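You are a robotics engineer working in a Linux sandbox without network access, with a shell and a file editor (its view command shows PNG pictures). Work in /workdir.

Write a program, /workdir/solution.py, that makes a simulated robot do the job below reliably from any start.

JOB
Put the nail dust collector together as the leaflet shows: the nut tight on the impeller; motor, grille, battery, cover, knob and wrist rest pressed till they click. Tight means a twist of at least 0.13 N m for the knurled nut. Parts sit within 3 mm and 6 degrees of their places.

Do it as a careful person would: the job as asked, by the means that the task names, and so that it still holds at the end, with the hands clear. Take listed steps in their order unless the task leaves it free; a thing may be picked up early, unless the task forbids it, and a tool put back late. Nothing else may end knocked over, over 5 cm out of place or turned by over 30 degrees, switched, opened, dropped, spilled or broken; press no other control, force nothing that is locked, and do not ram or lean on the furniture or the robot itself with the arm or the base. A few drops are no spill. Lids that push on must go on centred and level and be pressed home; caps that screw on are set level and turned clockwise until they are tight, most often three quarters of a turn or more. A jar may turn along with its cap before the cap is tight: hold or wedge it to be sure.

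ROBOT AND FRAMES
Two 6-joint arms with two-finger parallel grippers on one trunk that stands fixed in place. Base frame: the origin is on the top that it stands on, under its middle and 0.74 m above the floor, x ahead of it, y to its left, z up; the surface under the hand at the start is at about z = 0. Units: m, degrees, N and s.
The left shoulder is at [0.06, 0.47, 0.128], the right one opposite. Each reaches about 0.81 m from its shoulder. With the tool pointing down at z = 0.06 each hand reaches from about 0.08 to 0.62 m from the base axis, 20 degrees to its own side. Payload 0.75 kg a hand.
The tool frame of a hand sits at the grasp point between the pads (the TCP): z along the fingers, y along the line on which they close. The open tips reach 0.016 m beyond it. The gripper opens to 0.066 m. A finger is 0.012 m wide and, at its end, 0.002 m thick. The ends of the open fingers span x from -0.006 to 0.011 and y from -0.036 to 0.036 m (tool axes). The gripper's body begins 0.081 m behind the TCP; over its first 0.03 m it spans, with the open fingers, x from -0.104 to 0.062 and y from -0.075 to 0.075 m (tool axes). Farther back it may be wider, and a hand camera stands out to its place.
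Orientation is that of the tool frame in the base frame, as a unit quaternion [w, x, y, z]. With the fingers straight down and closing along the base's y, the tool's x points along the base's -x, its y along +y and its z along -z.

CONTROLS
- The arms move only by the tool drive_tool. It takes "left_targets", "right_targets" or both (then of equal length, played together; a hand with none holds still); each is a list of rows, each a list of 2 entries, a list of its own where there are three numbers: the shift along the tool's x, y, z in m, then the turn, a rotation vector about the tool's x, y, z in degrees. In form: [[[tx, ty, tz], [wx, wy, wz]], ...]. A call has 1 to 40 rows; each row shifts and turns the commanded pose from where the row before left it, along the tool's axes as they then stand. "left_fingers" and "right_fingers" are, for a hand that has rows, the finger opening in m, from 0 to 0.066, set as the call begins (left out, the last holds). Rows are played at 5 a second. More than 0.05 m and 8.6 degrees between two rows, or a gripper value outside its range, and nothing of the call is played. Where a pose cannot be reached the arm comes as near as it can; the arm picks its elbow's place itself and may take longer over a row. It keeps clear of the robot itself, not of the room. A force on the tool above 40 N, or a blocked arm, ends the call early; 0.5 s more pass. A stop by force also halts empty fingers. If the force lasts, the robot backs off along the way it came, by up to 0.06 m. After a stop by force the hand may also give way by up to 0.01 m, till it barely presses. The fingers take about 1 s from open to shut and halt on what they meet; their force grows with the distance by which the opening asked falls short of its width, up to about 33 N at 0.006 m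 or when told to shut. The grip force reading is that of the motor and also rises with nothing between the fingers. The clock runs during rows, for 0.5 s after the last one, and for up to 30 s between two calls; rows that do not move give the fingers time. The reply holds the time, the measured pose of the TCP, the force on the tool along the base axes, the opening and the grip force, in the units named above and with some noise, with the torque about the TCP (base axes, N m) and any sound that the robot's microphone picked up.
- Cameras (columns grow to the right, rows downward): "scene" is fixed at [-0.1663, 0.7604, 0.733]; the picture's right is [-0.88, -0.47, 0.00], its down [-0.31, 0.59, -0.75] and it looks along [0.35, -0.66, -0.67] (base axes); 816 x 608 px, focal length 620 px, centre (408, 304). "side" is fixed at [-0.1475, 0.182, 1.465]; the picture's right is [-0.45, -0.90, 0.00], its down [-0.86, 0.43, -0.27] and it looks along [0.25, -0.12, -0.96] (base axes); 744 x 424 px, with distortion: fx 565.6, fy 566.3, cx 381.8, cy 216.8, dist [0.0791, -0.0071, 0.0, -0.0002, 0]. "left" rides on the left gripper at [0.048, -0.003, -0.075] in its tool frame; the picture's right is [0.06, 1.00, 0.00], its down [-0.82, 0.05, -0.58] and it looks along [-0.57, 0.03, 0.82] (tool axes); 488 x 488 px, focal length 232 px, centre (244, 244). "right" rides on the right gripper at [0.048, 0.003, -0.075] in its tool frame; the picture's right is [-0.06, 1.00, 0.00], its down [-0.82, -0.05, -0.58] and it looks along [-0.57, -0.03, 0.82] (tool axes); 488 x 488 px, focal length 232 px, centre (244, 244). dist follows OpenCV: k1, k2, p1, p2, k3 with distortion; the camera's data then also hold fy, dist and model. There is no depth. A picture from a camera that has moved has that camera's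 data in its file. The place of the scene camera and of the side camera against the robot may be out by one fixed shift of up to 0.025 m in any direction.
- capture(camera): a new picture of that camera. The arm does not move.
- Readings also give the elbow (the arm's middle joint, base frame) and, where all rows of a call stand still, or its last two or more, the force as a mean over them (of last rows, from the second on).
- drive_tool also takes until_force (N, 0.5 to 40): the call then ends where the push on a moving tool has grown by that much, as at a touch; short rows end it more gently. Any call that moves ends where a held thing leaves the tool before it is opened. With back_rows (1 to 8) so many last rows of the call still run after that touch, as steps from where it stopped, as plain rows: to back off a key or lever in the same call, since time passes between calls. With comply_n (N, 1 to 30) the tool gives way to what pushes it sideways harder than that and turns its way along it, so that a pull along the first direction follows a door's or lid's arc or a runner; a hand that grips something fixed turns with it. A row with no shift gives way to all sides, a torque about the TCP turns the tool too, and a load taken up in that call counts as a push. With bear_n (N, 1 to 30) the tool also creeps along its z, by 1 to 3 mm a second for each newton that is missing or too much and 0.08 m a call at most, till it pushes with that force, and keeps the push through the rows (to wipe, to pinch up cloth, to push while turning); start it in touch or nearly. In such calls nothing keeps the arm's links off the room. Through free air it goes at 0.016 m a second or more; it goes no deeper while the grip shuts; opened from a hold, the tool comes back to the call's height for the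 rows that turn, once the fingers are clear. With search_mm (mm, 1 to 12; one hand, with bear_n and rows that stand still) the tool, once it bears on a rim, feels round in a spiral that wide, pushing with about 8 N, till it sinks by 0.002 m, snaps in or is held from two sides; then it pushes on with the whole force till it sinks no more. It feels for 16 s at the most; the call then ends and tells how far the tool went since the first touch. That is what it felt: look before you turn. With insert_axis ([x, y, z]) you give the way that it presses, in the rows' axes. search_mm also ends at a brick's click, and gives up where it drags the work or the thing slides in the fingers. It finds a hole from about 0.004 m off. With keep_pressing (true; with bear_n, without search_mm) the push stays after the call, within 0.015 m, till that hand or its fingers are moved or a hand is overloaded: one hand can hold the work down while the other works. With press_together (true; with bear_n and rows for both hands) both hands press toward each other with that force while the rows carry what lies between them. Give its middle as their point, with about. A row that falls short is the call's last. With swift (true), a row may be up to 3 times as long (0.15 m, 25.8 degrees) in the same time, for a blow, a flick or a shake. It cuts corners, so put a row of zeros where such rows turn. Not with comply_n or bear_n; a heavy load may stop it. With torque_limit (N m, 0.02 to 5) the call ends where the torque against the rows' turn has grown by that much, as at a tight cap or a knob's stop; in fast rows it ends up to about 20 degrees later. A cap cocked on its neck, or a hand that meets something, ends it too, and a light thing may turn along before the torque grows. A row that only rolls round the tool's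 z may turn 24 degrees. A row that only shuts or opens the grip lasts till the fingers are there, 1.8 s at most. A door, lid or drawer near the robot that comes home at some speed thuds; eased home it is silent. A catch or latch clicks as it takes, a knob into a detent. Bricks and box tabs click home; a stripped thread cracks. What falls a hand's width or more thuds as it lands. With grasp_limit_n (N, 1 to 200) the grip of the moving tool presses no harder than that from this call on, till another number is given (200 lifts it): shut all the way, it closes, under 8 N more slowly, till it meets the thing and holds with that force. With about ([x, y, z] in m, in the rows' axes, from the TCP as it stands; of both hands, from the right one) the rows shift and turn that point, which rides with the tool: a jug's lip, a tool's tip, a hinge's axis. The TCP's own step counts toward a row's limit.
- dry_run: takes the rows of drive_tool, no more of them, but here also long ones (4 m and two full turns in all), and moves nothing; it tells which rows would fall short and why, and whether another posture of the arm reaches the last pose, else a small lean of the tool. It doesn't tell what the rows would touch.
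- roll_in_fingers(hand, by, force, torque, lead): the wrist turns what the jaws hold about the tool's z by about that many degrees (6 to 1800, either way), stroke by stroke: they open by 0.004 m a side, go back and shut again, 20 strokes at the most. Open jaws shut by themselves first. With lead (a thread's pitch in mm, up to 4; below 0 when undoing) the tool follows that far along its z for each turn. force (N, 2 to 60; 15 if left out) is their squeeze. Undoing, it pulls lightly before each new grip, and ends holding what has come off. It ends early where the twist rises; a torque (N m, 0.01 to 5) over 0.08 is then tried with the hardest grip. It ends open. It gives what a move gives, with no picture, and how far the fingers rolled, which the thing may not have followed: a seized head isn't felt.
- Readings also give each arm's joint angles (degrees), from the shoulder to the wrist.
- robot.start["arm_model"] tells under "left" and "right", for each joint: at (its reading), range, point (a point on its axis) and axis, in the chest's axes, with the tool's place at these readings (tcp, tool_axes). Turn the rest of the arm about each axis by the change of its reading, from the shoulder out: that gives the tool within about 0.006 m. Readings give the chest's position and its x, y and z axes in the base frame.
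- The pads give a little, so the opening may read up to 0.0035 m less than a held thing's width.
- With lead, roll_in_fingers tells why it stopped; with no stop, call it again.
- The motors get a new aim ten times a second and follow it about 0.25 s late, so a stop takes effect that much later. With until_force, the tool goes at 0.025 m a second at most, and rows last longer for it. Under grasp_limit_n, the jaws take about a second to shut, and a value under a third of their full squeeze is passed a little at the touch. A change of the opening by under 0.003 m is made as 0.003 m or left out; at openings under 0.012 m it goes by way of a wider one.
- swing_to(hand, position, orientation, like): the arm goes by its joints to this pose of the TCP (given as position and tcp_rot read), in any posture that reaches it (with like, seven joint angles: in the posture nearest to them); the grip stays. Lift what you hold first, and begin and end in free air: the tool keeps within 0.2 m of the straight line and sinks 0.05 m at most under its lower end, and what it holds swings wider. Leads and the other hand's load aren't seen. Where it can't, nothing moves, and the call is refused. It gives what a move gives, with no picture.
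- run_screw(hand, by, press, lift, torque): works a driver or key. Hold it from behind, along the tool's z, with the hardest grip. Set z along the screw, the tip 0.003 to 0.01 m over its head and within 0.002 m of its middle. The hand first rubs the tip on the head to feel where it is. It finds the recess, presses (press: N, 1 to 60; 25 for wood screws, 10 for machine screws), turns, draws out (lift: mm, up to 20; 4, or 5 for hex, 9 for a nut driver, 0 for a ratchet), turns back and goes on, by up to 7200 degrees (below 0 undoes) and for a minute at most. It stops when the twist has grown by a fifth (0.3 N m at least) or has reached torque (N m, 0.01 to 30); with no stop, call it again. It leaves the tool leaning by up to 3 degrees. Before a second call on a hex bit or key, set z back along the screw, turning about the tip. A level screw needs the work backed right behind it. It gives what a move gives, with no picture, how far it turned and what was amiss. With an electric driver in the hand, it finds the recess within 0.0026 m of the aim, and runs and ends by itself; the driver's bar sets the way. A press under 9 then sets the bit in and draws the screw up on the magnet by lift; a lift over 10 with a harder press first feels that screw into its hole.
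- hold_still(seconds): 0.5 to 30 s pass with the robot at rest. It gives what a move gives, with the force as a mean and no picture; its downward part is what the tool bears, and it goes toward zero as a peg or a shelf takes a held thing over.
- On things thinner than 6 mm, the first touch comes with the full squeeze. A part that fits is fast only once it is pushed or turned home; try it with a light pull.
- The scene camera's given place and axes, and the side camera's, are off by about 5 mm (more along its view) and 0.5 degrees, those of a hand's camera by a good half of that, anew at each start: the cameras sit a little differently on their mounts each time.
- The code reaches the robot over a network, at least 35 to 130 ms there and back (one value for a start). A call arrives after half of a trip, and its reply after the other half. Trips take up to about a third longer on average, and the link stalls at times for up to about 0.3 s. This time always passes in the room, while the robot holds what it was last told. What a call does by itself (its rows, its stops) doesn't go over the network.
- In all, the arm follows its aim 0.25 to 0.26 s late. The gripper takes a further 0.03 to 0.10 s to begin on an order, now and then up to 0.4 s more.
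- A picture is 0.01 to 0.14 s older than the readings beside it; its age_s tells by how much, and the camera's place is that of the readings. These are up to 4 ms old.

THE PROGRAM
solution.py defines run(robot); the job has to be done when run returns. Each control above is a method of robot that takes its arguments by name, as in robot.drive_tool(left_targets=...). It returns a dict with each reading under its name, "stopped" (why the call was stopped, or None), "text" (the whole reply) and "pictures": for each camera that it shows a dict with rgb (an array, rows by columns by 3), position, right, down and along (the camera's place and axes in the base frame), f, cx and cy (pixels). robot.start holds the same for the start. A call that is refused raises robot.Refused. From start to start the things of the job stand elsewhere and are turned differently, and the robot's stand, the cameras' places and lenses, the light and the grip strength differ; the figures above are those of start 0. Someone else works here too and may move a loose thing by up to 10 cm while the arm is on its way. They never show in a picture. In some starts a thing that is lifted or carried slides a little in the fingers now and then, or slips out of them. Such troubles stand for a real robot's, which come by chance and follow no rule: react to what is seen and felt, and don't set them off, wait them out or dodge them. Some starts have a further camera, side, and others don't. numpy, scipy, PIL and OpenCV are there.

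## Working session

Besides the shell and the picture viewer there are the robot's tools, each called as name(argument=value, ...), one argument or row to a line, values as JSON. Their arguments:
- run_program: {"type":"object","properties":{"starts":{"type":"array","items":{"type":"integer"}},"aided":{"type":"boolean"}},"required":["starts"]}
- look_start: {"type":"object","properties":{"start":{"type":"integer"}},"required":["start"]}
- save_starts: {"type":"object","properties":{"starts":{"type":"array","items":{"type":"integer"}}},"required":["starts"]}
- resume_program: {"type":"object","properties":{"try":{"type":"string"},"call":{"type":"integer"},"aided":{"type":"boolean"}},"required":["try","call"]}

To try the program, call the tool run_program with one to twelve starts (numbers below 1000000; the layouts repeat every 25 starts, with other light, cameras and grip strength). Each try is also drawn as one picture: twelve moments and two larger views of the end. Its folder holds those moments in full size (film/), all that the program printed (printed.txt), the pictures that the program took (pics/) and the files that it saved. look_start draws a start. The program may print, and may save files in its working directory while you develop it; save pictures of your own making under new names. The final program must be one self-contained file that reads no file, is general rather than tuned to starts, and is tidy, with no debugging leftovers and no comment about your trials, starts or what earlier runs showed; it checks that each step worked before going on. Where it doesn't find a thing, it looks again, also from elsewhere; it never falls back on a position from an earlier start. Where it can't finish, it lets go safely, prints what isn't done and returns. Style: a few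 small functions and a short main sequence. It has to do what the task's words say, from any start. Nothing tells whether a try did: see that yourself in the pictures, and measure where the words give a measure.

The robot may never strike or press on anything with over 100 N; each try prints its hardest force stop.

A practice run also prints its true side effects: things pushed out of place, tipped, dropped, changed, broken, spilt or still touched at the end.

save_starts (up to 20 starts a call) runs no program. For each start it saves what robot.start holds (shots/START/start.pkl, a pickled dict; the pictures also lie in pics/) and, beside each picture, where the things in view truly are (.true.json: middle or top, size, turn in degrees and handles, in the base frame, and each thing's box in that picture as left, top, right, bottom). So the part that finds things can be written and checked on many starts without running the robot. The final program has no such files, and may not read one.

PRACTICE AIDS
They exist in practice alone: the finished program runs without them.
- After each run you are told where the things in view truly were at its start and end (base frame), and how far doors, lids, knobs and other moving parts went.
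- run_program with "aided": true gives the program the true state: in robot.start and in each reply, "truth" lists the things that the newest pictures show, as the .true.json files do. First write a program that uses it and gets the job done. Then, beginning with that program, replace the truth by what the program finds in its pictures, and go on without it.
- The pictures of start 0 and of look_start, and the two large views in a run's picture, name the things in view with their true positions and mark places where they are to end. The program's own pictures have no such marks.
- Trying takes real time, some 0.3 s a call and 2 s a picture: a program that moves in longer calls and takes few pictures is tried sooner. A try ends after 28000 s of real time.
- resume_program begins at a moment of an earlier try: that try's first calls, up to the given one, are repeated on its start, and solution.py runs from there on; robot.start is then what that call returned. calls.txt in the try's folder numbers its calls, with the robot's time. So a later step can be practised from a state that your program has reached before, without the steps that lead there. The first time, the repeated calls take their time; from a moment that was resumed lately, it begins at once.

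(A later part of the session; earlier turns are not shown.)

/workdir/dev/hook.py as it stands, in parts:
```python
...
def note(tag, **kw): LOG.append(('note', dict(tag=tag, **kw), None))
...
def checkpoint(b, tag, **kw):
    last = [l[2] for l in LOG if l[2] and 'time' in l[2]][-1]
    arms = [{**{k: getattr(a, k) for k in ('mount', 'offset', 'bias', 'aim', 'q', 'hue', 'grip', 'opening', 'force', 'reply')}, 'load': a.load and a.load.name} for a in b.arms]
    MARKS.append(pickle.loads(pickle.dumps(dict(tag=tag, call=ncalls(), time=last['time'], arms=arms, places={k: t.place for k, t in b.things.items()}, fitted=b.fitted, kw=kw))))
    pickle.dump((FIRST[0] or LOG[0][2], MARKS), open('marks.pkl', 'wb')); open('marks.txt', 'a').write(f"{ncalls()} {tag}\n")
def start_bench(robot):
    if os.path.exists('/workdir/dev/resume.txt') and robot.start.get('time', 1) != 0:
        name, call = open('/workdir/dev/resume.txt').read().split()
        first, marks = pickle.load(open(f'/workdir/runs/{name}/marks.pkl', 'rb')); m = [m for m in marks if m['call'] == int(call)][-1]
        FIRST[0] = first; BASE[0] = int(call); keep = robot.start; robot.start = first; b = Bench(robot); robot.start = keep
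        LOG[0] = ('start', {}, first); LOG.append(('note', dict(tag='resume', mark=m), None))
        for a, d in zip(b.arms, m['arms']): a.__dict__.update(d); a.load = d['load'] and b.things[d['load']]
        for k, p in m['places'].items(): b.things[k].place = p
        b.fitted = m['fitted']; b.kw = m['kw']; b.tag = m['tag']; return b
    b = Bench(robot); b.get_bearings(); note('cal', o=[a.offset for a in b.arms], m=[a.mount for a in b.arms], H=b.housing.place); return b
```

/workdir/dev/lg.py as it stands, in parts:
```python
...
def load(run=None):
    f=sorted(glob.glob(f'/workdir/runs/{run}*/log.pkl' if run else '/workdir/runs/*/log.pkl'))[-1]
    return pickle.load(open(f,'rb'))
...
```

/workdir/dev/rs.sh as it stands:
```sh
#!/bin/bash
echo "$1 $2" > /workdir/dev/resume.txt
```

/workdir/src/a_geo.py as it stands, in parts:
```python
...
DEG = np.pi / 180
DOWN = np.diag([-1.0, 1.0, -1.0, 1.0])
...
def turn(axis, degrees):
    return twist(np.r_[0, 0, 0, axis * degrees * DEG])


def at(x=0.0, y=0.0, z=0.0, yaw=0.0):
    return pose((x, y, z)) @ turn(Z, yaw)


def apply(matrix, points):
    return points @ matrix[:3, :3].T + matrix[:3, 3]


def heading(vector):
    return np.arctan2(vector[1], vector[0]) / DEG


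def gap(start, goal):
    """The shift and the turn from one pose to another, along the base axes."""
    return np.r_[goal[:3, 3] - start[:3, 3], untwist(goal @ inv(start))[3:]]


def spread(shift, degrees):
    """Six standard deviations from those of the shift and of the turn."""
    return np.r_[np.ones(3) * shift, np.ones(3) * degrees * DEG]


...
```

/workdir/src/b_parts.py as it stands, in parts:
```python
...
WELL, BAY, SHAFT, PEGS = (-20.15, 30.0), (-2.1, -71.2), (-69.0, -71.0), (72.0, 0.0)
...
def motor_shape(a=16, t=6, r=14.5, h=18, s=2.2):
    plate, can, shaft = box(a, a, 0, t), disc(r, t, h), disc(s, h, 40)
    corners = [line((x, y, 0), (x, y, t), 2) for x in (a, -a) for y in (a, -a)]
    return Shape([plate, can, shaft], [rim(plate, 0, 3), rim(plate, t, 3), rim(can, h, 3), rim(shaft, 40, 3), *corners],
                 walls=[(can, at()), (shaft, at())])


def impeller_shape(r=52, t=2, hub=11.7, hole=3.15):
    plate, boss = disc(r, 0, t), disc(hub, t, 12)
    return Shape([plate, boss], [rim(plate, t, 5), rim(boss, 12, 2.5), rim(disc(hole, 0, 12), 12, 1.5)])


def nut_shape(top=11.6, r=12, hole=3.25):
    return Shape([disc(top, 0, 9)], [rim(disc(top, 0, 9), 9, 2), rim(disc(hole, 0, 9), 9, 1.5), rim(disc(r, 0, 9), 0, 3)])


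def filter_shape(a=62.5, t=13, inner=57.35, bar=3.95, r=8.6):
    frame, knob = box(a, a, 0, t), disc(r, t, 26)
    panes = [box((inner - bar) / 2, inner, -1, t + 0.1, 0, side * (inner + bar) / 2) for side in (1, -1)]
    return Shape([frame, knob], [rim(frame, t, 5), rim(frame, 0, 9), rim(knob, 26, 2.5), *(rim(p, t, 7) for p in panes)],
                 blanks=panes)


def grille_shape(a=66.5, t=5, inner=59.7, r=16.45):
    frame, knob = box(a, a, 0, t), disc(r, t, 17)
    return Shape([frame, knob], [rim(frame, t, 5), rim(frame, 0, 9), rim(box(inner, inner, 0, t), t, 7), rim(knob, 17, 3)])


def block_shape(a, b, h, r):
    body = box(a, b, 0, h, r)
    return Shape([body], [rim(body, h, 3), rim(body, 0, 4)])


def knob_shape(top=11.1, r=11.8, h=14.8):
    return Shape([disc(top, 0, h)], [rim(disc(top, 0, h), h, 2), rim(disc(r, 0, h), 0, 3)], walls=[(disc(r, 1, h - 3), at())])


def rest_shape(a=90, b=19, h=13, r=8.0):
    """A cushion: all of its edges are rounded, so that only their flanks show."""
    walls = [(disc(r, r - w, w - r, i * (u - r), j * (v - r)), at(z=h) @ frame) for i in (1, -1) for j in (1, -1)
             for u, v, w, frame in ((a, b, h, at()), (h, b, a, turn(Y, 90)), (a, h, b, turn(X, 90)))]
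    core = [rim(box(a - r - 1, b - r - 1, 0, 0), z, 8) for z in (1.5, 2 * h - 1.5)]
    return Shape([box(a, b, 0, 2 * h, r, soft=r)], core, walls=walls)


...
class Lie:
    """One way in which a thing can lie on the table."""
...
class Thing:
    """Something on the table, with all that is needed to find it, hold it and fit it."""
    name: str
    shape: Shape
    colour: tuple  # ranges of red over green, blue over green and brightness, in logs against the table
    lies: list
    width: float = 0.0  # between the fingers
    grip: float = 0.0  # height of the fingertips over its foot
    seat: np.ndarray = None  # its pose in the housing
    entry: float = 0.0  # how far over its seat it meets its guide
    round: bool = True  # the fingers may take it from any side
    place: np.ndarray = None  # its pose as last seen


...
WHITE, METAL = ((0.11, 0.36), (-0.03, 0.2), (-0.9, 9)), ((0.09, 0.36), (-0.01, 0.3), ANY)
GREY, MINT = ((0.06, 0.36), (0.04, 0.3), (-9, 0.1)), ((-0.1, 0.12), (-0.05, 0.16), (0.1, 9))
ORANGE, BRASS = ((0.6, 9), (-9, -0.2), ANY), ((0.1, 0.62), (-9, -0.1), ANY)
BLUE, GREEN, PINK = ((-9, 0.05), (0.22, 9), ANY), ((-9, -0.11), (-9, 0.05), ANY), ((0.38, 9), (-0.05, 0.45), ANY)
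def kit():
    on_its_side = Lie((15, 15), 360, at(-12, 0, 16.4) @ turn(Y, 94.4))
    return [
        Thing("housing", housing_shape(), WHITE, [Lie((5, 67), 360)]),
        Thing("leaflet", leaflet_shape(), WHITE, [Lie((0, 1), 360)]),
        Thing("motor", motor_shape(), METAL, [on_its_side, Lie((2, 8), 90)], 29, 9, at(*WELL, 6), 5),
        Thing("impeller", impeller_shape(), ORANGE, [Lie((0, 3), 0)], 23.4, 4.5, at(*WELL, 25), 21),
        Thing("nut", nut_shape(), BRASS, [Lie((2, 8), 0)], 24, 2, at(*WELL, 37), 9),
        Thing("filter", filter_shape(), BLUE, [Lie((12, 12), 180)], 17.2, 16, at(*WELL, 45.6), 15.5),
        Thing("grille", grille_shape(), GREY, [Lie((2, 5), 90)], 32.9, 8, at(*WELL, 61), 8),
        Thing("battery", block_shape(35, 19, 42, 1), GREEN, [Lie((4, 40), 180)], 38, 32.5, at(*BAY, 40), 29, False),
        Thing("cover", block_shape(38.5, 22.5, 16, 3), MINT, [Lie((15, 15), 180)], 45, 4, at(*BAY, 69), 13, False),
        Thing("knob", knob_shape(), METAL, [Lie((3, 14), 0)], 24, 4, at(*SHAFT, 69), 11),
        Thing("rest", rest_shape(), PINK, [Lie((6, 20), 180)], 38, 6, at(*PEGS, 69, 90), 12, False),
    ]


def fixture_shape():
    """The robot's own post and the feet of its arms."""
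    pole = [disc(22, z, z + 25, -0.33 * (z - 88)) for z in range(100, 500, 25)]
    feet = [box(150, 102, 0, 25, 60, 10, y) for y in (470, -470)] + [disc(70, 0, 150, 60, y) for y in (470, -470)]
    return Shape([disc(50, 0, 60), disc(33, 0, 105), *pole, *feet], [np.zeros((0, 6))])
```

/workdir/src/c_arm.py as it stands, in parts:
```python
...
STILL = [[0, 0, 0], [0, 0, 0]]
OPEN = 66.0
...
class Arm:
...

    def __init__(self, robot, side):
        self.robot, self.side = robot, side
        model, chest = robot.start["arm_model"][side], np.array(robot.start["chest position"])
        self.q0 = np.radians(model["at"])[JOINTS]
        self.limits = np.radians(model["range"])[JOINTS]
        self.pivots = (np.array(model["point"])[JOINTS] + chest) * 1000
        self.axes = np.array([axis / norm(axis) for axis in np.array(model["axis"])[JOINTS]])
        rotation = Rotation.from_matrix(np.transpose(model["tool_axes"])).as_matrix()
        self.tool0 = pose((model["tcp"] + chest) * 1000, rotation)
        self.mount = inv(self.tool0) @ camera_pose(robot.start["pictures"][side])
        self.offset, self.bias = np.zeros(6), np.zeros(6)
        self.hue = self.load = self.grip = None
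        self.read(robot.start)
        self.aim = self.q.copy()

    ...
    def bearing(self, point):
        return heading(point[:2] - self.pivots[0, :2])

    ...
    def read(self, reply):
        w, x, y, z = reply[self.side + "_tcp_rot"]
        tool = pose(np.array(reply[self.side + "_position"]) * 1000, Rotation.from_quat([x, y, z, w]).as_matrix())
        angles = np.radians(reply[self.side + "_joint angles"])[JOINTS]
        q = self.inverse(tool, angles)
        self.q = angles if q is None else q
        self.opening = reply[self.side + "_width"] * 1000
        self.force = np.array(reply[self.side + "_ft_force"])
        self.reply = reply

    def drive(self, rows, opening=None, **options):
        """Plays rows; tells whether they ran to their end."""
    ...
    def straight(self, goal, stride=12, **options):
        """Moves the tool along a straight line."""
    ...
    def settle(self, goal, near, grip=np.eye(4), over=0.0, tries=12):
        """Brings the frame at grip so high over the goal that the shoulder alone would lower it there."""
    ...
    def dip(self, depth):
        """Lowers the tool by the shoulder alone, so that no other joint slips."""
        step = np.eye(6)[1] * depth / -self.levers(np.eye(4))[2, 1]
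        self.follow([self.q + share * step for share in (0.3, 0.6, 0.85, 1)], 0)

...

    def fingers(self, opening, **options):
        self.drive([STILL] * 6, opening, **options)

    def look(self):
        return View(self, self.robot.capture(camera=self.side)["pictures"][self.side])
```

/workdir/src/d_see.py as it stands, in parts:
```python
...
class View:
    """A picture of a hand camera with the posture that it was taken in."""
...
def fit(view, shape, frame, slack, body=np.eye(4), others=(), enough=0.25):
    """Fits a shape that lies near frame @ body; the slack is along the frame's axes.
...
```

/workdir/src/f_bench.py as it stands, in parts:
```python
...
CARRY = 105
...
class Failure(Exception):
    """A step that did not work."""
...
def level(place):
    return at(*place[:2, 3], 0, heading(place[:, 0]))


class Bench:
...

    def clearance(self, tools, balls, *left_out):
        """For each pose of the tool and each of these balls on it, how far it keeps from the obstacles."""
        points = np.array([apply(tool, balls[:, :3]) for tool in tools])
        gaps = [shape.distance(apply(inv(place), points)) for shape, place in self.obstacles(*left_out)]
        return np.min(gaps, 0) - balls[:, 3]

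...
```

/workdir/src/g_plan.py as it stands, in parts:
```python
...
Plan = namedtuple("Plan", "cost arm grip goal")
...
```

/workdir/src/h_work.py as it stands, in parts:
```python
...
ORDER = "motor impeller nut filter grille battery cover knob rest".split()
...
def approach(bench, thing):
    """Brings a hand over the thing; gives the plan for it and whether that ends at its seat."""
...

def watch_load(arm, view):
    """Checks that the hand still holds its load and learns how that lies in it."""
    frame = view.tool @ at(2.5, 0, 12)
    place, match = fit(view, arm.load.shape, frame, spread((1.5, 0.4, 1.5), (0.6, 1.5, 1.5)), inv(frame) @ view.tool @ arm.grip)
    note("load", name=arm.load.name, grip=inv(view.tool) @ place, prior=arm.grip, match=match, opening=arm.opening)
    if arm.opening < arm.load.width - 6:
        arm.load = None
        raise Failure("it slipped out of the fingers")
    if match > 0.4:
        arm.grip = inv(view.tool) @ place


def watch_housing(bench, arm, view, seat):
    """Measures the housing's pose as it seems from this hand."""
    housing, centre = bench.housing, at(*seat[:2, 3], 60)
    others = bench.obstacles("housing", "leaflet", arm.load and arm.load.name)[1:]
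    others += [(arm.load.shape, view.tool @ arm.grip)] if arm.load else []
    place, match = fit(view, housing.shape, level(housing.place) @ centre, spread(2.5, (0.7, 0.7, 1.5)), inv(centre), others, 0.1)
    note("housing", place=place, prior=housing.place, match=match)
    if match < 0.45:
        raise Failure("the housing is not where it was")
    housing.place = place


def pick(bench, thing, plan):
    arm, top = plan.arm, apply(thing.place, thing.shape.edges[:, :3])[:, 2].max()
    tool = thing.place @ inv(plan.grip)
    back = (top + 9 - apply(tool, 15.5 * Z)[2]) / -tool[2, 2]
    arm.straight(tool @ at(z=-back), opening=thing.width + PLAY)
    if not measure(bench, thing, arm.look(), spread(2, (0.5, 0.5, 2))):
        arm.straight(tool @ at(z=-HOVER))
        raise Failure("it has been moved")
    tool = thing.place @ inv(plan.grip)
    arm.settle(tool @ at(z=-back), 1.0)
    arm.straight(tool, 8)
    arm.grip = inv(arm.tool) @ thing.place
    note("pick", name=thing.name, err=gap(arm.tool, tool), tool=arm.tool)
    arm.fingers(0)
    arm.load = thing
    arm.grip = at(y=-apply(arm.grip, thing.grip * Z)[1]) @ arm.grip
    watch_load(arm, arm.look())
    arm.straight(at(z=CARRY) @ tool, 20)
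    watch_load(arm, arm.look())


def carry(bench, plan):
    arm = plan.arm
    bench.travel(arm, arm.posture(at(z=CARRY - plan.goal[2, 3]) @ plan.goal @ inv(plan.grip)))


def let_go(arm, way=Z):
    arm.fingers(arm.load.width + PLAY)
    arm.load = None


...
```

View /workdir/dev/m.png

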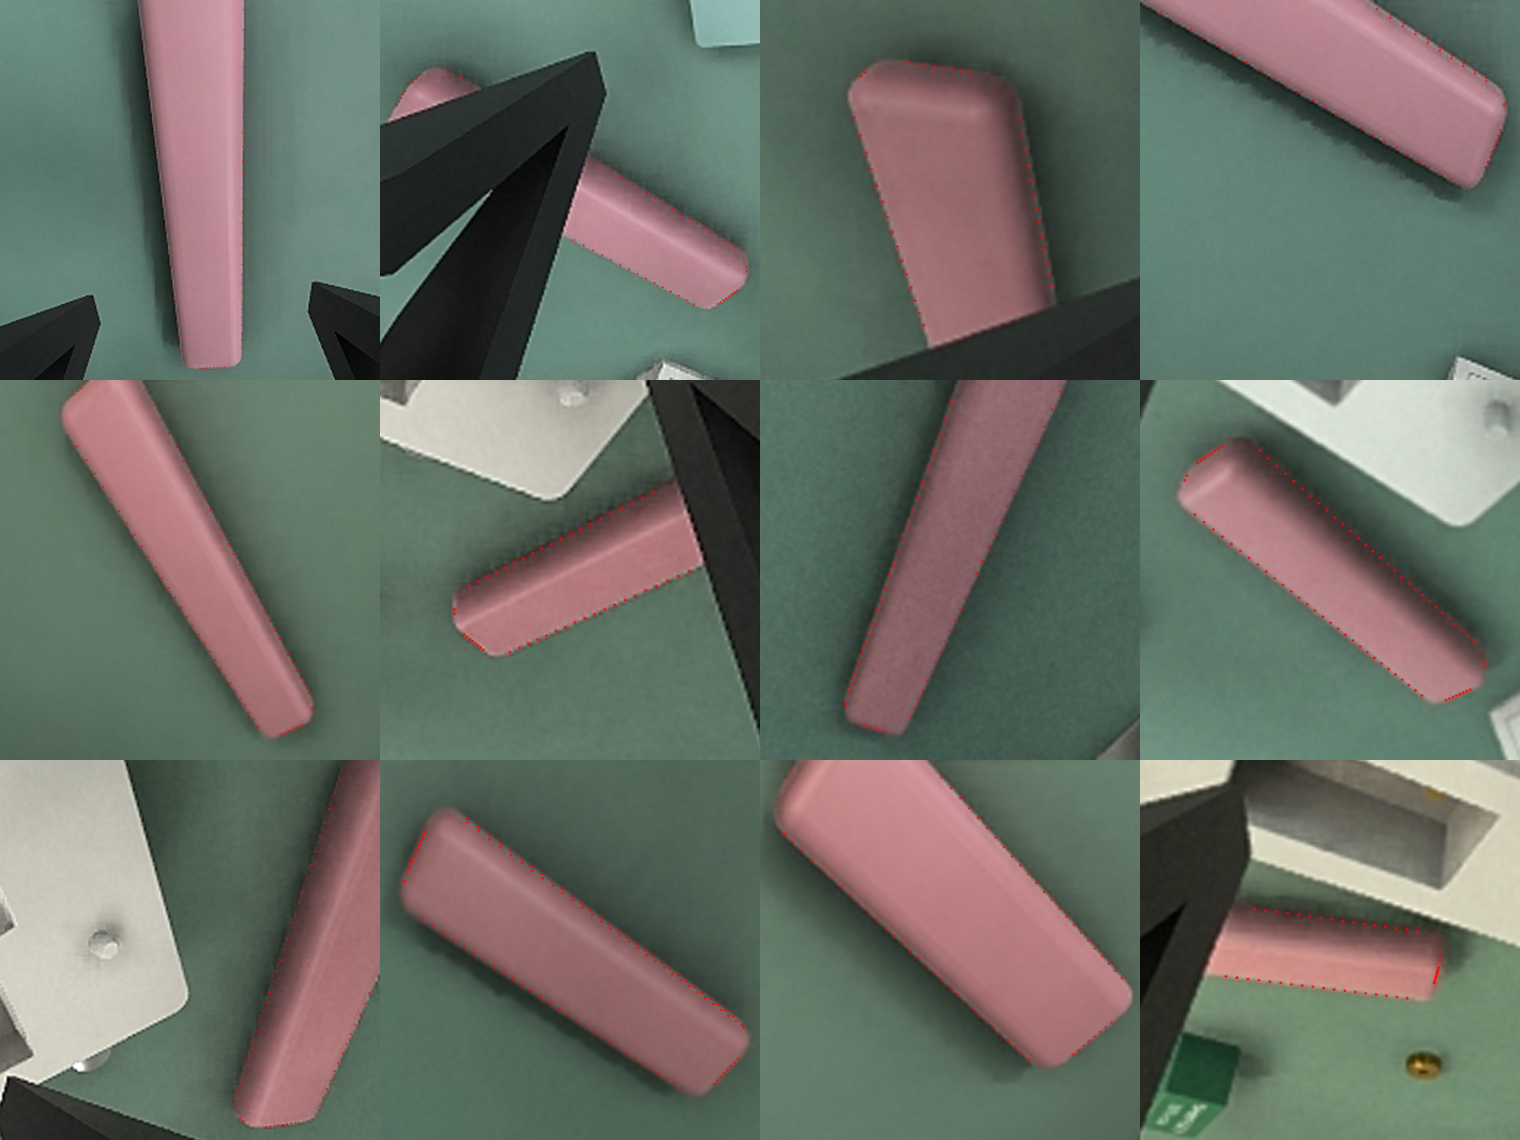

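```bash
cd /workdir; python - <<'E'
p='src/b_parts.py';s=open(p).read()
s=s.replace('def rest_shape(a=90, b=19, h=13, r=8.0)','def rest_shape(a=90, b=19, h=13, r=10.1)')
s=s.replace('''    round: bool = True  # the fingers may take it from any side
''','''    clicks: bool = True
    round: bool = True  # the fingers may take it from any side
''')
old=s[s.index('        Thing("motor"'):s.index('    ]\n\n\ndef fixture')]
new='''        Thing("motor", motor_shape(), METAL, [on_its_side, Lie((2, 8), 90)], 29, 9, at(*WELL, 6), 5),
        Thing("impeller", impeller_shape(), ORANGE, [Lie((0, 3), 0)], 23.4, 4.5, at(*WELL, 24), 22, clicks=False),
        Thing("nut", nut_shape(), BRASS, [Lie((2, 8), 0)], 24, 0, at(*WELL, 36), 10, clicks=False),
        Thing("filter", filter_shape(), BLUE, [Lie((12, 12), 180)], 17.2, 15.5, at(*WELL, 49), 15, clicks=False),
        Thing("grille", grille_shape(), GREY, [Lie((2, 5), 90)], 32.9, 7.5, at(*WELL, 64), 5),
        Thing("battery", block_shape(35, 19, 42, 1), GREEN, [Lie((4, 40), 180)], 38, 32.5, at(*BAY, 40), 29, round=False),
        Thing("cover", block_shape(38.5, 22.5, 16, 3), MINT, [Lie((15, 15), 180)], 45, 4, at(*BAY, 70), 12, round=False),
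        Thing("knob", knob_shape(), METAL, [Lie((3, 14), 0)], 24, 4, at(*SHAFT, 70), 11),
        Thing("rest", rest_shape(), PINK, [Lie((6, 20), 180)], 38, 6, at(*PEGS, 70, 90), 11, round=False),
'''
s=s.replace(old,new)
open(p,'w').write(s)

p='src/c_arm.py';s=open(p).read()
s=s.replace('''    def __init__(self, robot, side):
        self.robot, self.side = robot, side
''','''    def __init__(self, robot, side):
        self.robot, self.side, self.heard = robot, side, ""
''')
s=s.replace('''        self.force = np.array(reply[self.side + "_ft_force"])
        self.reply = reply
''','''        self.force = np.array(reply[self.side + "_ft_force"])
        self.heard += reply.get("heard") or ""
        self.reply = reply
''')
s=s.replace('''    def fingers(self, opening, **options):
        self.drive([STILL] * 6, opening, **options)

    def look(self):
        return View(self, self.robot.capture(camera=self.side)["pictures"][self.side])
''','''    def press(self, force, **options):
        """Bears down, leaning in so that the soft joints push straight; a stop on force then takes the push off."""
        tool = self.tool
        way = tool[:3, :3].T @ (at(yaw=self.bearing(tool[:3, 3])) @ turn(Y, 5))[:3, :3] @ -Z
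        if self.drive([STILL] * 15, bear_n=force, insert_axis=way.tolist(), **options):
            while self.drive([[(way * 0.004).tolist(), [0, 0, 0]]], until_force=0.5):
                pass

    def roll(self, angle, stride, **options):
        """Rolls the hand alone to this many degrees clockwise from the middle of its range."""
        clockwise = np.sign(self.tool0[:3, 2] @ self.axes[5])
        rest = angle - clockwise * self.aim[5] / DEG
        rows = int(abs(rest) / stride) + 1
        self.aim = np.r_[self.aim[:5], clockwise * angle * DEG]
        return self.drive([[[0, 0, 0], [0, 0, rest / rows]]] * rows, **options)

    def fingers(self, opening):
        self.drive([STILL] * 6, opening)

    def look(self):
        reply = self.robot.capture(camera=self.side)
        self.heard += reply.get("heard") or ""
        return View(self, reply["pictures"][self.side])
''')
open(p,'w').write(s)

p='src/f_bench.py';s=open(p).read()
s=s.replace('''    def clearance(self, tools''','''    def clicks_due(self):
        """How many of the fitted parts have not snapped in, or have popped out again."""
        heard = "".join(arm.heard for arm in self.arms)
        return sum(self.things[name].clicks for name in self.fitted) - heard.count("snap") + heard.count("pop")

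    def clearance(self, tools''')
open(p,'w').write(s)

p='src/h_work.py';s=open(p).read()
old=s[s.index('def watch_load'):s.index('def watch_housing')]
new='''def watch_load(arm, view):
    """Checks that the hand still holds its load and learns how that lies in it."""
    thing, frame = arm.load, view.tool @ at(2.5, 0, 12)
    if arm.opening < thing.width - 6:
        arm.load = None
        raise Failure("it slipped out of the fingers")
    slack = spread((1.5, 0.4, 1.5 if thing.grip else 0.03), (0.6, 1.5, 1.5))
    place, match = fit(view, thing.shape, frame, slack, inv(frame) @ view.tool @ arm.grip)
    note("load", name=arm.load.name, grip=inv(view.tool) @ place, prior=arm.grip, match=match, opening=arm.opening)
    if match > 0.4:
        arm.grip = inv(view.tool) @ place


'''
s=s.replace(old,new)
s=s.replace('''    arm.straight(tool, 8)
    arm.grip = inv(arm.tool) @ thing.place
''','''    arm.straight(tool @ at(z=0 if thing.grip else 4), 8, learn=thing.grip > 0)
    arm.grip = inv(arm.tool) @ thing.place
''')
s=s.replace('''    arm.grip = at(y=-apply(arm.grip, thing.grip * Z)[1]) @ arm.grip
''','''    arm.grip = at(0, -apply(arm.grip, thing.grip * Z)[1], 0 if thing.grip else 15.5 - arm.grip[2, 3]) @ arm.grip
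''')
open(p,'w').write(s)
E
cat > src/i_fit.py <<'E'


# ---------------------------------------------------------------- fitting

TIGHT = 0.2


def watch(bench, arm, seat):
    """Looks at the load and the housing; gives the load's way from its seat."""
    view = arm.look()
    watch_load(arm, view)
    watch_housing(bench, arm, view, seat)
    return gap(bench.housing.place @ seat, arm.tool @ arm.grip)


def enter(bench, arm, seat, tries):
    """Tries the load on its guide at one spot after another, lifting it in between; tells whether it went in."""
    entry, spots = arm.load.entry, np.random.default_rng(0).normal(0, 0.8, (400, 2))
    for _ in range(tries):
        spot = spots[np.exp(-2 * norm(spots[:, None] - spots, axis=2) ** 2).sum(1).argmax()]
        for near, over in ((1.5, 11), (0.5, 5), (0.5, 5))[-3 if watch(bench, arm, seat)[2] > entry + 12 else -2:]:
            arm.settle(at(*spot) @ bench.housing.place @ seat @ at(z=entry), near, arm.grip, over)
            way = watch(bench, arm, seat)
        arm.dip(way[2] - entry + 7.5)
        way = watch(bench, arm, seat)
        note("tap", name=arm.load.name, way=way, spot=spot, force=arm.force)
        print("  tap", way[:3] - entry * Z, way[3:] / DEG, arm.force, arm.heard[-4:])
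        if way[2] < entry - 2:
            return True
        spots = spots[norm(spots - way[:2], axis=1) > 0.6]
        arm.dip(-7)
    return False


def screw(bench, arm, seat):
    """Runs the nut down in long strokes, with the wrist's axis on the shaft, till it twice stops the hand."""
    nut, arm.load, stops = arm.load, None, 0
    for stroke in range(14):
        arm.fingers(nut.width + 16)
        arm.roll(-160, 22)
        view = arm.look()
        watch_housing(bench, arm, view, seat)
        tips = bench.housing.place @ seat @ at(z=3)
        way = gap(tips, arm.tool @ at(z=15.5))
        note("stroke", way=way, name="nut")
        arm.settle(tips @ at(yaw=heading((inv(tips) @ arm.tool @ DOWN)[:, 0])) @ DOWN, 0.6, at(z=15.5))
        print("  stroke", stroke, way[:3], gap(tips, arm.tool @ at(z=15.5))[:3], end=" ")
        arm.fingers(nut.width - 3 if stroke < 6 and not stops else 0)
        start = arm.q[5]
        stops = 0 if arm.roll(160, 9, torque_limit=TIGHT) else stops + 1
        print(round((arm.q[5] - start) / DEG), arm.reply[arm.side + "_wrist_torque"], arm.force, gap(tips, arm.tool @ at(z=15.5))[:3], arm.heard[-4:], arm.reply["stopped"])
        if stops >= 2 and abs(arm.q[5] - start) < 40 * DEG:
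            arm.load = nut
            return
    raise Failure("it does not come tight")


def insert(bench, thing, plan):
    arm, seat = plan.arm, inv(level(bench.housing.place)) @ plan.goal
    checkpoint(bench, "over " + thing.name, goal=plan.goal, side=arm.side)
    if not enter(bench, arm, seat, 3 if thing.clicks else 7):
        arm.dip(9)
        arm.press(6, search_mm=2.5)
        print("  search", watch(bench, arm, seat)[:3], arm.reply["stopped"], arm.heard[-4:])
    if thing.name == "nut":
        screw(bench, arm, seat)
    else:
        arm.straight(at(z=-2 - gap(bench.housing.place @ seat, arm.tool @ arm.grip)[2]) @ arm.tool, 6, learn=0)
    bench.fitted[thing.name] = seat
    if bench.clicks_due() > 0:
        arm.press(30)
    if thing.name != "nut":
        way = watch(bench, arm, seat)
        note("pressed", name=thing.name, way=way)
        print("  home", way[:3], way[3:] / DEG, arm.force, "due", bench.clicks_due())
    let_go(arm)
    arm.straight(at(z=CARRY + 25 - arm.tool[2, 3]) @ arm.tool, 15)
    arm.fingers(OPEN)
    view = arm.look()
    watch_housing(bench, arm, view, seat)
    note("after", name=thing.name, seat=seat)


def run(robot):
    bench = start_bench(robot)
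    for arm in bench.arms:
        if arm.load:
            insert(bench, arm.load, Plan(0, arm, None, bench.kw["goal"]))
    for name in ORDER:
        thing = bench.things[name]
        for _ in range(6):
            if name not in bench.fitted:
                checkpoint(bench, name)
                plan, last = approach(bench, thing)
                print(name, plan.arm.side, round(plan.cost, 1), last)
                try:
                    pick(bench, thing, plan)
                    carry(bench, plan)
                    (insert if last else set_down)(bench, thing, plan)
                except Failure as e:
                    print(e)
                    if plan.arm.load:
                        raise
E
python - <<'E'
p='/workdir/dev/hook.py';s=open(p).read()
s=s.replace("'opening', 'force', 'reply')}","'opening', 'force', 'reply', 'heard')}")
s=s.replace("        b.fitted = m['fitted'];","        if 'heard' not in m['arms'][0]: b.arms[0].heard = 'snap' * sum(b.things[k].clicks for k in m['fitted'])\n        b.fitted = m['fitted'];")
open(p,'w').write(s)
E
cat runs/012_start0/marks.txt; dev/rs.sh 012_start0 119; dev/mk.sh src/[a-i]*.py
```

```text
77 motor
110 over motor
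113 in motor
119 impeller
159 over impeller
162 in impeller
168 nut
200 over nut
203 in nut
212 filter
242 over filter
245 in filter
251 grille
285 over grille
288 in grille
294 battery
328 over battery
331 in battery
346 cover
1294 solution.py
```

resume_program(
  try="012_start0",
  call=119,
  aided=true,
)

```text
start 0: the program ran to its end; ended at 1187 s after 362 calls; force stops 2, the hardest at 41 N; side effects: none; picture: runs/015_start0/film.png
truly, at the start (base frame, m): fan impeller middle [0.333, 0.19, 0.006], turned -176.0 degrees; pleated filter middle [0.137, 0.173, 0.013], turned -84.0 degrees; fan motor middle [0.18, -0.3, 0.015], turned -82.0 degrees; knurled nut middle [0.128, -0.285, 0.005], turned -142.0 degrees; intake grille middle [0.265, 0.444, 0.009], turned 43.0 degrees; battery pack middle [0.273, -0.235, 0.021], turned 82.0 degrees; battery cover middle [0.222, -0.394, 0.008], turned -48.0 degrees; fan knob middle [0.059, -0.129, 0.008], turned 172.0 degrees; wrist rest middle [0.368, -0.378, 0.013], turned -95.0 degrees; dust collector housing middle [0.26, -0.05, 0.041], turned -90.0 degrees; dust collector leaflet middle [0.591, -0.064, 0.133], turned -93.0 degrees
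truly, at the end (base frame, m): fan impeller middle [0.238, -0.032, 0.018], turned 150.0 degrees; pleated filter middle [0.137, 0.173, 0.013], turned -84.0 degrees; fan motor middle [0.169, -0.271, 0.02], turned 125.0 degrees; knurled nut middle [0.237, -0.032, 0.029], turned -135.0 degrees; intake grille middle [0.265, 0.444, 0.009], turned 43.0 degrees; battery pack middle [0.273, -0.235, 0.021], turned 82.0 degrees; battery cover middle [0.222, -0.394, 0.008], turned -48.0 degrees; fan knob middle [0.059, -0.129, 0.008], turned 172.0 degrees; wrist rest middle [0.368, -0.378, 0.013], turned -95.0 degrees; dust collector housing middle [0.258, -0.064, 0.041], turned -91.0 degrees
 [-0.07 -0.85 -1.74] 320 [0.09, 0.03, 0.05] [-1.9 -4.   0. ] [-0.38 -1.59 -1.84]  None
  stroke 10 [ 0.13 -0.15 -1.5 ] [ 0.13 -0.15 -1.5 ] 320 [-0.06, 0.06, 0.09] [1.2 2.5 0.2] [ 0.22  0.07 -1.6 ]  None
  stroke 11 [ 0.63 -0.59 -2.03] [-0.56 -0.32 -2.05] 319 [0.0, 0.04, 0.08] [-0.1  0.2  1.1] [-0.11  0.32 -1.75]  None
  stroke 12 [-0.12  0.15 -1.76] [-0.12  0.15 -1.76] 319 [-0.07, 0.02, 0.09] [1.2 1.6 1.4] [ 0.31  0.55 -2.05]  None
  stroke 13 [-0.02 -0.88 -2.09] [-0.02 -0.88 -2.09] 320 [-0.08, 0.05, 0.05] [0.4 1.9 0. ] [ 0.52  0.43 -2.  ]  None
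it does not come tight
nut right 0.9 True
  tap [-0.3  -0.17 -6.8 ] [ 0.49 -0.18  0.1 ] [-0.4  0.5  1.4] 
  stroke 0 [ 0.14 -0.24 -0.81] [ 0.24 -0.34 -0.95] 320 [0.02, -0.05, 0.12] [ 1.   0.9 -0.1] [-0.64 -0.54 -1.47]  None
  stroke 1 [-0.7  -1.05 -1.64] [-0.09 -0.37 -1.75] 319 [-0.04, 0.02, 0.07] [0.9 3.8 1.1] [-0.02 -0.7  -2.25]  None
  stroke 2 [-0.13 -1.04 -2.63] [-0.32 -0.37  0.19] 319 [0.0, -0.03, 0.1] [-0.2 -2.3 -0.5] [-0.78 -2.53 -0.4 ]  None
  stroke 3 [-0.72 -1.66 -0.19] [-0.   -0.53 -0.4 ] 319 [-0.04, 0.02, 0.06] [1.5 3.6 0.5] [-0.14 -0.87 -0.8 ]  None
  stroke 4 [-0.03 -0.84 -0.54] [ 0.24  0.36 -0.56] 319 [0.02, 0.05, 0.01] [0.6 0.1 0.9] [ 0.12  0.35 -1.36]  None
  stroke 5 [ 0.31 -1.02 -1.38] [ 0.43  0.17 -0.27] 318 [-0.04, -0.07, 0.07] [0.3 2.5 0.9] [ 0.14  0.2  -0.99]  None
  stroke 6 [-0.46 -1.65 -1.12] [ 0.37 -0.44 -1.63] 319 [-0.04, -0.04, 0.06] [0.8 1.5 0.4] [ 0.3  -0.4  -2.05]  None
  stroke 7 [-0.41 -1.24 -2.55] [-0.21 -0.08 -1.43] 319 [0.02, 0.06, 0.07] [-1.7 -3.7  0.3] [ 0.93 -4.03 -4.78]  None
  stroke 8 [ 1.98 -2.54 -5.31] [ 0.28 -0.18 -0.78] 319 [-0.03, -0.04, 0.1] [ 0.  -0.9  0.3] [-0.63  0.45 -0.91]  None
  stroke 9 [-0.2  -0.56 -0.79] [-0.2  -0.56 -0.79] 319 [-0.1, -0.01, 0.08] [0.9 3.6 0. ] [-0.62  0.49 -1.01]  None
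  stroke 10 [-0.21 -0.52 -1.61] [-0.21 -0.52 -1.61] 319 [0.14, 0.0, 0.06] [-2.1 -3.7 -0.2] [-0.98 -1.48 -1.51]  None
  stroke 11 [-0.45 -0.47 -1.46] [ 0.29 -0.2  -1.3 ] 319 [0.05, -0.01, 0.04] [-0.3 -2.2  0.3] [ 0.37 -1.18 -1.29]  None
  stroke 12 [ 0.79 -0.11 -1.62] [-0.16 -0.65 -1.73] 319 [0.11, 0.0, 0.05] [0.8 1.1 0.1] [ 0.25  0.24 -1.54]  None
  stroke 13 [-0.3  -0.14 -1.99] [-0.3  -0.14 -1.99] 319 [-0.05, 0.03, 0.07] [ 0.3 -0.7 -0.3] [ 0.09 -0.78 -2.09]  None
it does not come tight
  File "solution.py", line 1246, in run
  File "solution.py", line 1071, in approach
  File "solution.py", line 1064, in search
<run_path>.Failure: it is nowhere to be seen
calls 362 cpu 89
```

```bash
cd /workdir; head -30 runs/015_start0/printed.txt | cut -c1-170; cat runs/015_start0/marks.txt; sed -n 105,125p runs/012_start0/calls.txt | cut -c1-150; echo; sed -n 105,125p runs/015_start0/calls.txt | cut -c1-150
```

```text
impeller left 0.3 True
  tap [ -0.02   1.46 -10.43] [ 0.51 -0.52 -0.  ] [-3.3  8.7 -0.7] snap
  home [ 0.15  0.47 -2.81] [ 0.48 -0.34 -0.05] [ 0.6 -2.5  1.2] due 0
nut right 1.4 True
  tap [-0.91 -1.81 -7.44] [-0.55  0.18 -0.06] [-0.8 -2.1  1.1] 
  stroke 0 [-1.14 -2.32 -2.98] [ 0.45 -0.25  1.21] 319 [-0.05, 0.07, 0.06] [2.1 3.7 0.9] [0.4  0.82 0.78]  None
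  stroke 1 [ 0.03 -0.95  0.97] [-0.11 -0.1   1.05] 319 [0.04, -0.07, 0.09] [ 0.2  0.1 -0.1] [0.39 0.87 0.74]  None
  stroke 2 [-0.06  0.7   1.18] [-0.06  0.7   1.18] 319 [0.03, -0.06, 0.1] [ 0.5  1.1 -0.4] [-0.25  0.5   0.69]  None
  stroke 3 [-0.32 -1.37  0.57] [-0.   -0.18  0.45] 318 [0.02, 0.01, 0.05] [1.5 0.2 0.7] [-0.26  0.35  0.33]  None
  stroke 4 [-0.19 -0.3  -0.04] [-0.19 -0.3  -0.04] 319 [-0.05, 0.06, 0.05] [0.7 0.5 0.3] [-0.64  0.12 -0.16]  None
  stroke 5 [ 0.39 -1.27 -0.14] [ 0.12  0.1  -0.57] 319 [-0.09, 0.01, 0.08] [1.5 1.3 0.3] [-0.55 -0.01 -0.58]  None
  stroke 6 [ 0.06  0.61 -0.27] [-0.36 -0.58 -0.45] 319 [0.1, 0.02, 0.02] [ 0.  -1.3  0. ] [-0.24 -0.77 -1.25]  None
  stroke 7 [-0.61 -1.19 -0.91] [-0.65 -0.44 -1.33] 319 [-0.08, 0.02, 0.09] [ 1.1  2.4 -0.9] [-0.32 -0.23 -1.53]  None
  stroke 8 [-0.38 -0.87 -1.75] [-0.01 -0.83 -1.71] 318 [-0.01, -0.08, 0.11] [ 0.8 -0.7 -0.2] [-0.12 -0.3  -1.82]  None
  stroke 9 [-0.07 -0.85 -1.74] [-0.07 -0.85 -1.74] 320 [0.09, 0.03, 0.05] [-1.9 -4.   0. ] [-0.38 -1.59 -1.84]  None
  stroke 10 [ 0.13 -0.15 -1.5 ] [ 0.13 -0.15 -1.5 ] 320 [-0.06, 0.06, 0.09] [1.2 2.5 0.2] [ 0.22  0.07 -1.6 ]  None
  stroke 11 [ 0.63 -0.59 -2.03] [-0.56 -0.32 -2.05] 319 [0.0, 0.04, 0.08] [-0.1  0.2  1.1] [-0.11  0.32 -1.75]  None
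  stroke 12 [-0.12  0.15 -1.76] [-0.12  0.15 -1.76] 319 [-0.07, 0.02, 0.09] [1.2 1.6 1.4] [ 0.31  0.55 -2.05]  None
  stroke 13 [-0.02 -0.88 -2.09] [-0.02 -0.88 -2.09] 320 [-0.08, 0.05, 0.05] [0.4 1.9 0. ] [ 0.52  0.43 -2.  ]  None
it does not come tight
nut right 0.9 True
  tap [-0.3  -0.17 -6.8 ] [ 0.49 -0.18  0.1 ] [-0.4  0.5  1.4] 
  stroke 0 [ 0.14 -0.24 -0.81] [ 0.24 -0.34 -0.95] 320 [0.02, -0.05, 0.12] [ 1.   0.9 -0.1] [-0.64 -0.54 -1.47]  None
  stroke 1 [-0.7  -1.05 -1.64] [-0.09 -0.37 -1.75] 319 [-0.04, 0.02, 0.07] [0.9 3.8 1.1] [-0.02 -0.7  -2.25]  None
  stroke 2 [-0.13 -1.04 -2.63] [-0.32 -0.37  0.19] 319 [0.0, -0.03, 0.1] [-0.2 -2.3 -0.5] [-0.78 -2.53 -0.4 ]  None
  stroke 3 [-0.72 -1.66 -0.19] [-0.   -0.53 -0.4 ] 319 [-0.04, 0.02, 0.06] [1.5 3.6 0.5] [-0.14 -0.87 -0.8 ]  None
  stroke 4 [-0.03 -0.84 -0.54] [ 0.24  0.36 -0.56] 319 [0.02, 0.05, 0.01] [0.6 0.1 0.9] [ 0.12  0.35 -1.36]  None
  stroke 5 [ 0.31 -1.02 -1.38] [ 0.43  0.17 -0.27] 318 [-0.04, -0.07, 0.07] [0.3 2.5 0.9] [ 0.14  0.2  -0.99]  None
  stroke 6 [-0.46 -1.65 -1.12] [ 0.37 -0.44 -1.63] 319 [-0.04, -0.04, 0.06] [0.8 1.5 0.4] [ 0.3  -0.4  -2.05]  None
  stroke 7 [-0.41 -1.24 -2.55] [-0.21 -0.08 -1.43] 319 [0.02, 0.06, 0.07] [-1.7 -3.7  0.3] [ 0.93 -4.03 -4.78]  None
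119 impeller
130 over impeller
160 nut
172 over nut
274 nut
284 over nut
401 nut
105 242.6 s drive_tool
106 244.8 s drive_tool
107 247.0 s drive_tool
108 249.2 s drive_tool
109 251.3 s drive_tool
110 253.5 s drive_tool
111 262.8 s drive_tool
112 263.9 s drive_tool
113 264.0 s capture
114 266.0 s drive_tool
115 266.1 s capture
116 268.3 s drive_tool
117 270.7 s drive_tool
118 272.9 s drive_tool
119 273.0 s capture
120 279.3 s drive_tool
121 283.4 s drive_tool
122 283.4 s capture
123 286.6 s drive_tool
124 286.6 s capture
125 288.8 s drive_tool

105 242.4 s drive_tool
106 244.6 s drive_tool
107 246.7 s drive_tool
108 248.9 s drive_tool
109 251.1 s drive_tool
110 253.3 s drive_tool
111 271.4 s drive_tool
112 272.6 s drive_tool
113 272.7 s capture
114 280.1 s drive_tool
115 280.2 s capture
116 282.5 s drive_tool
117 284.9 s drive_tool
118 287.0 s drive_tool
119 287.1 s capture
120 293.4 s drive_tool
121 297.5 s drive_tool
122 297.6 s capture
123 300.7 s drive_tool
124 300.8 s capture
125 303.1 s drive_tool
```

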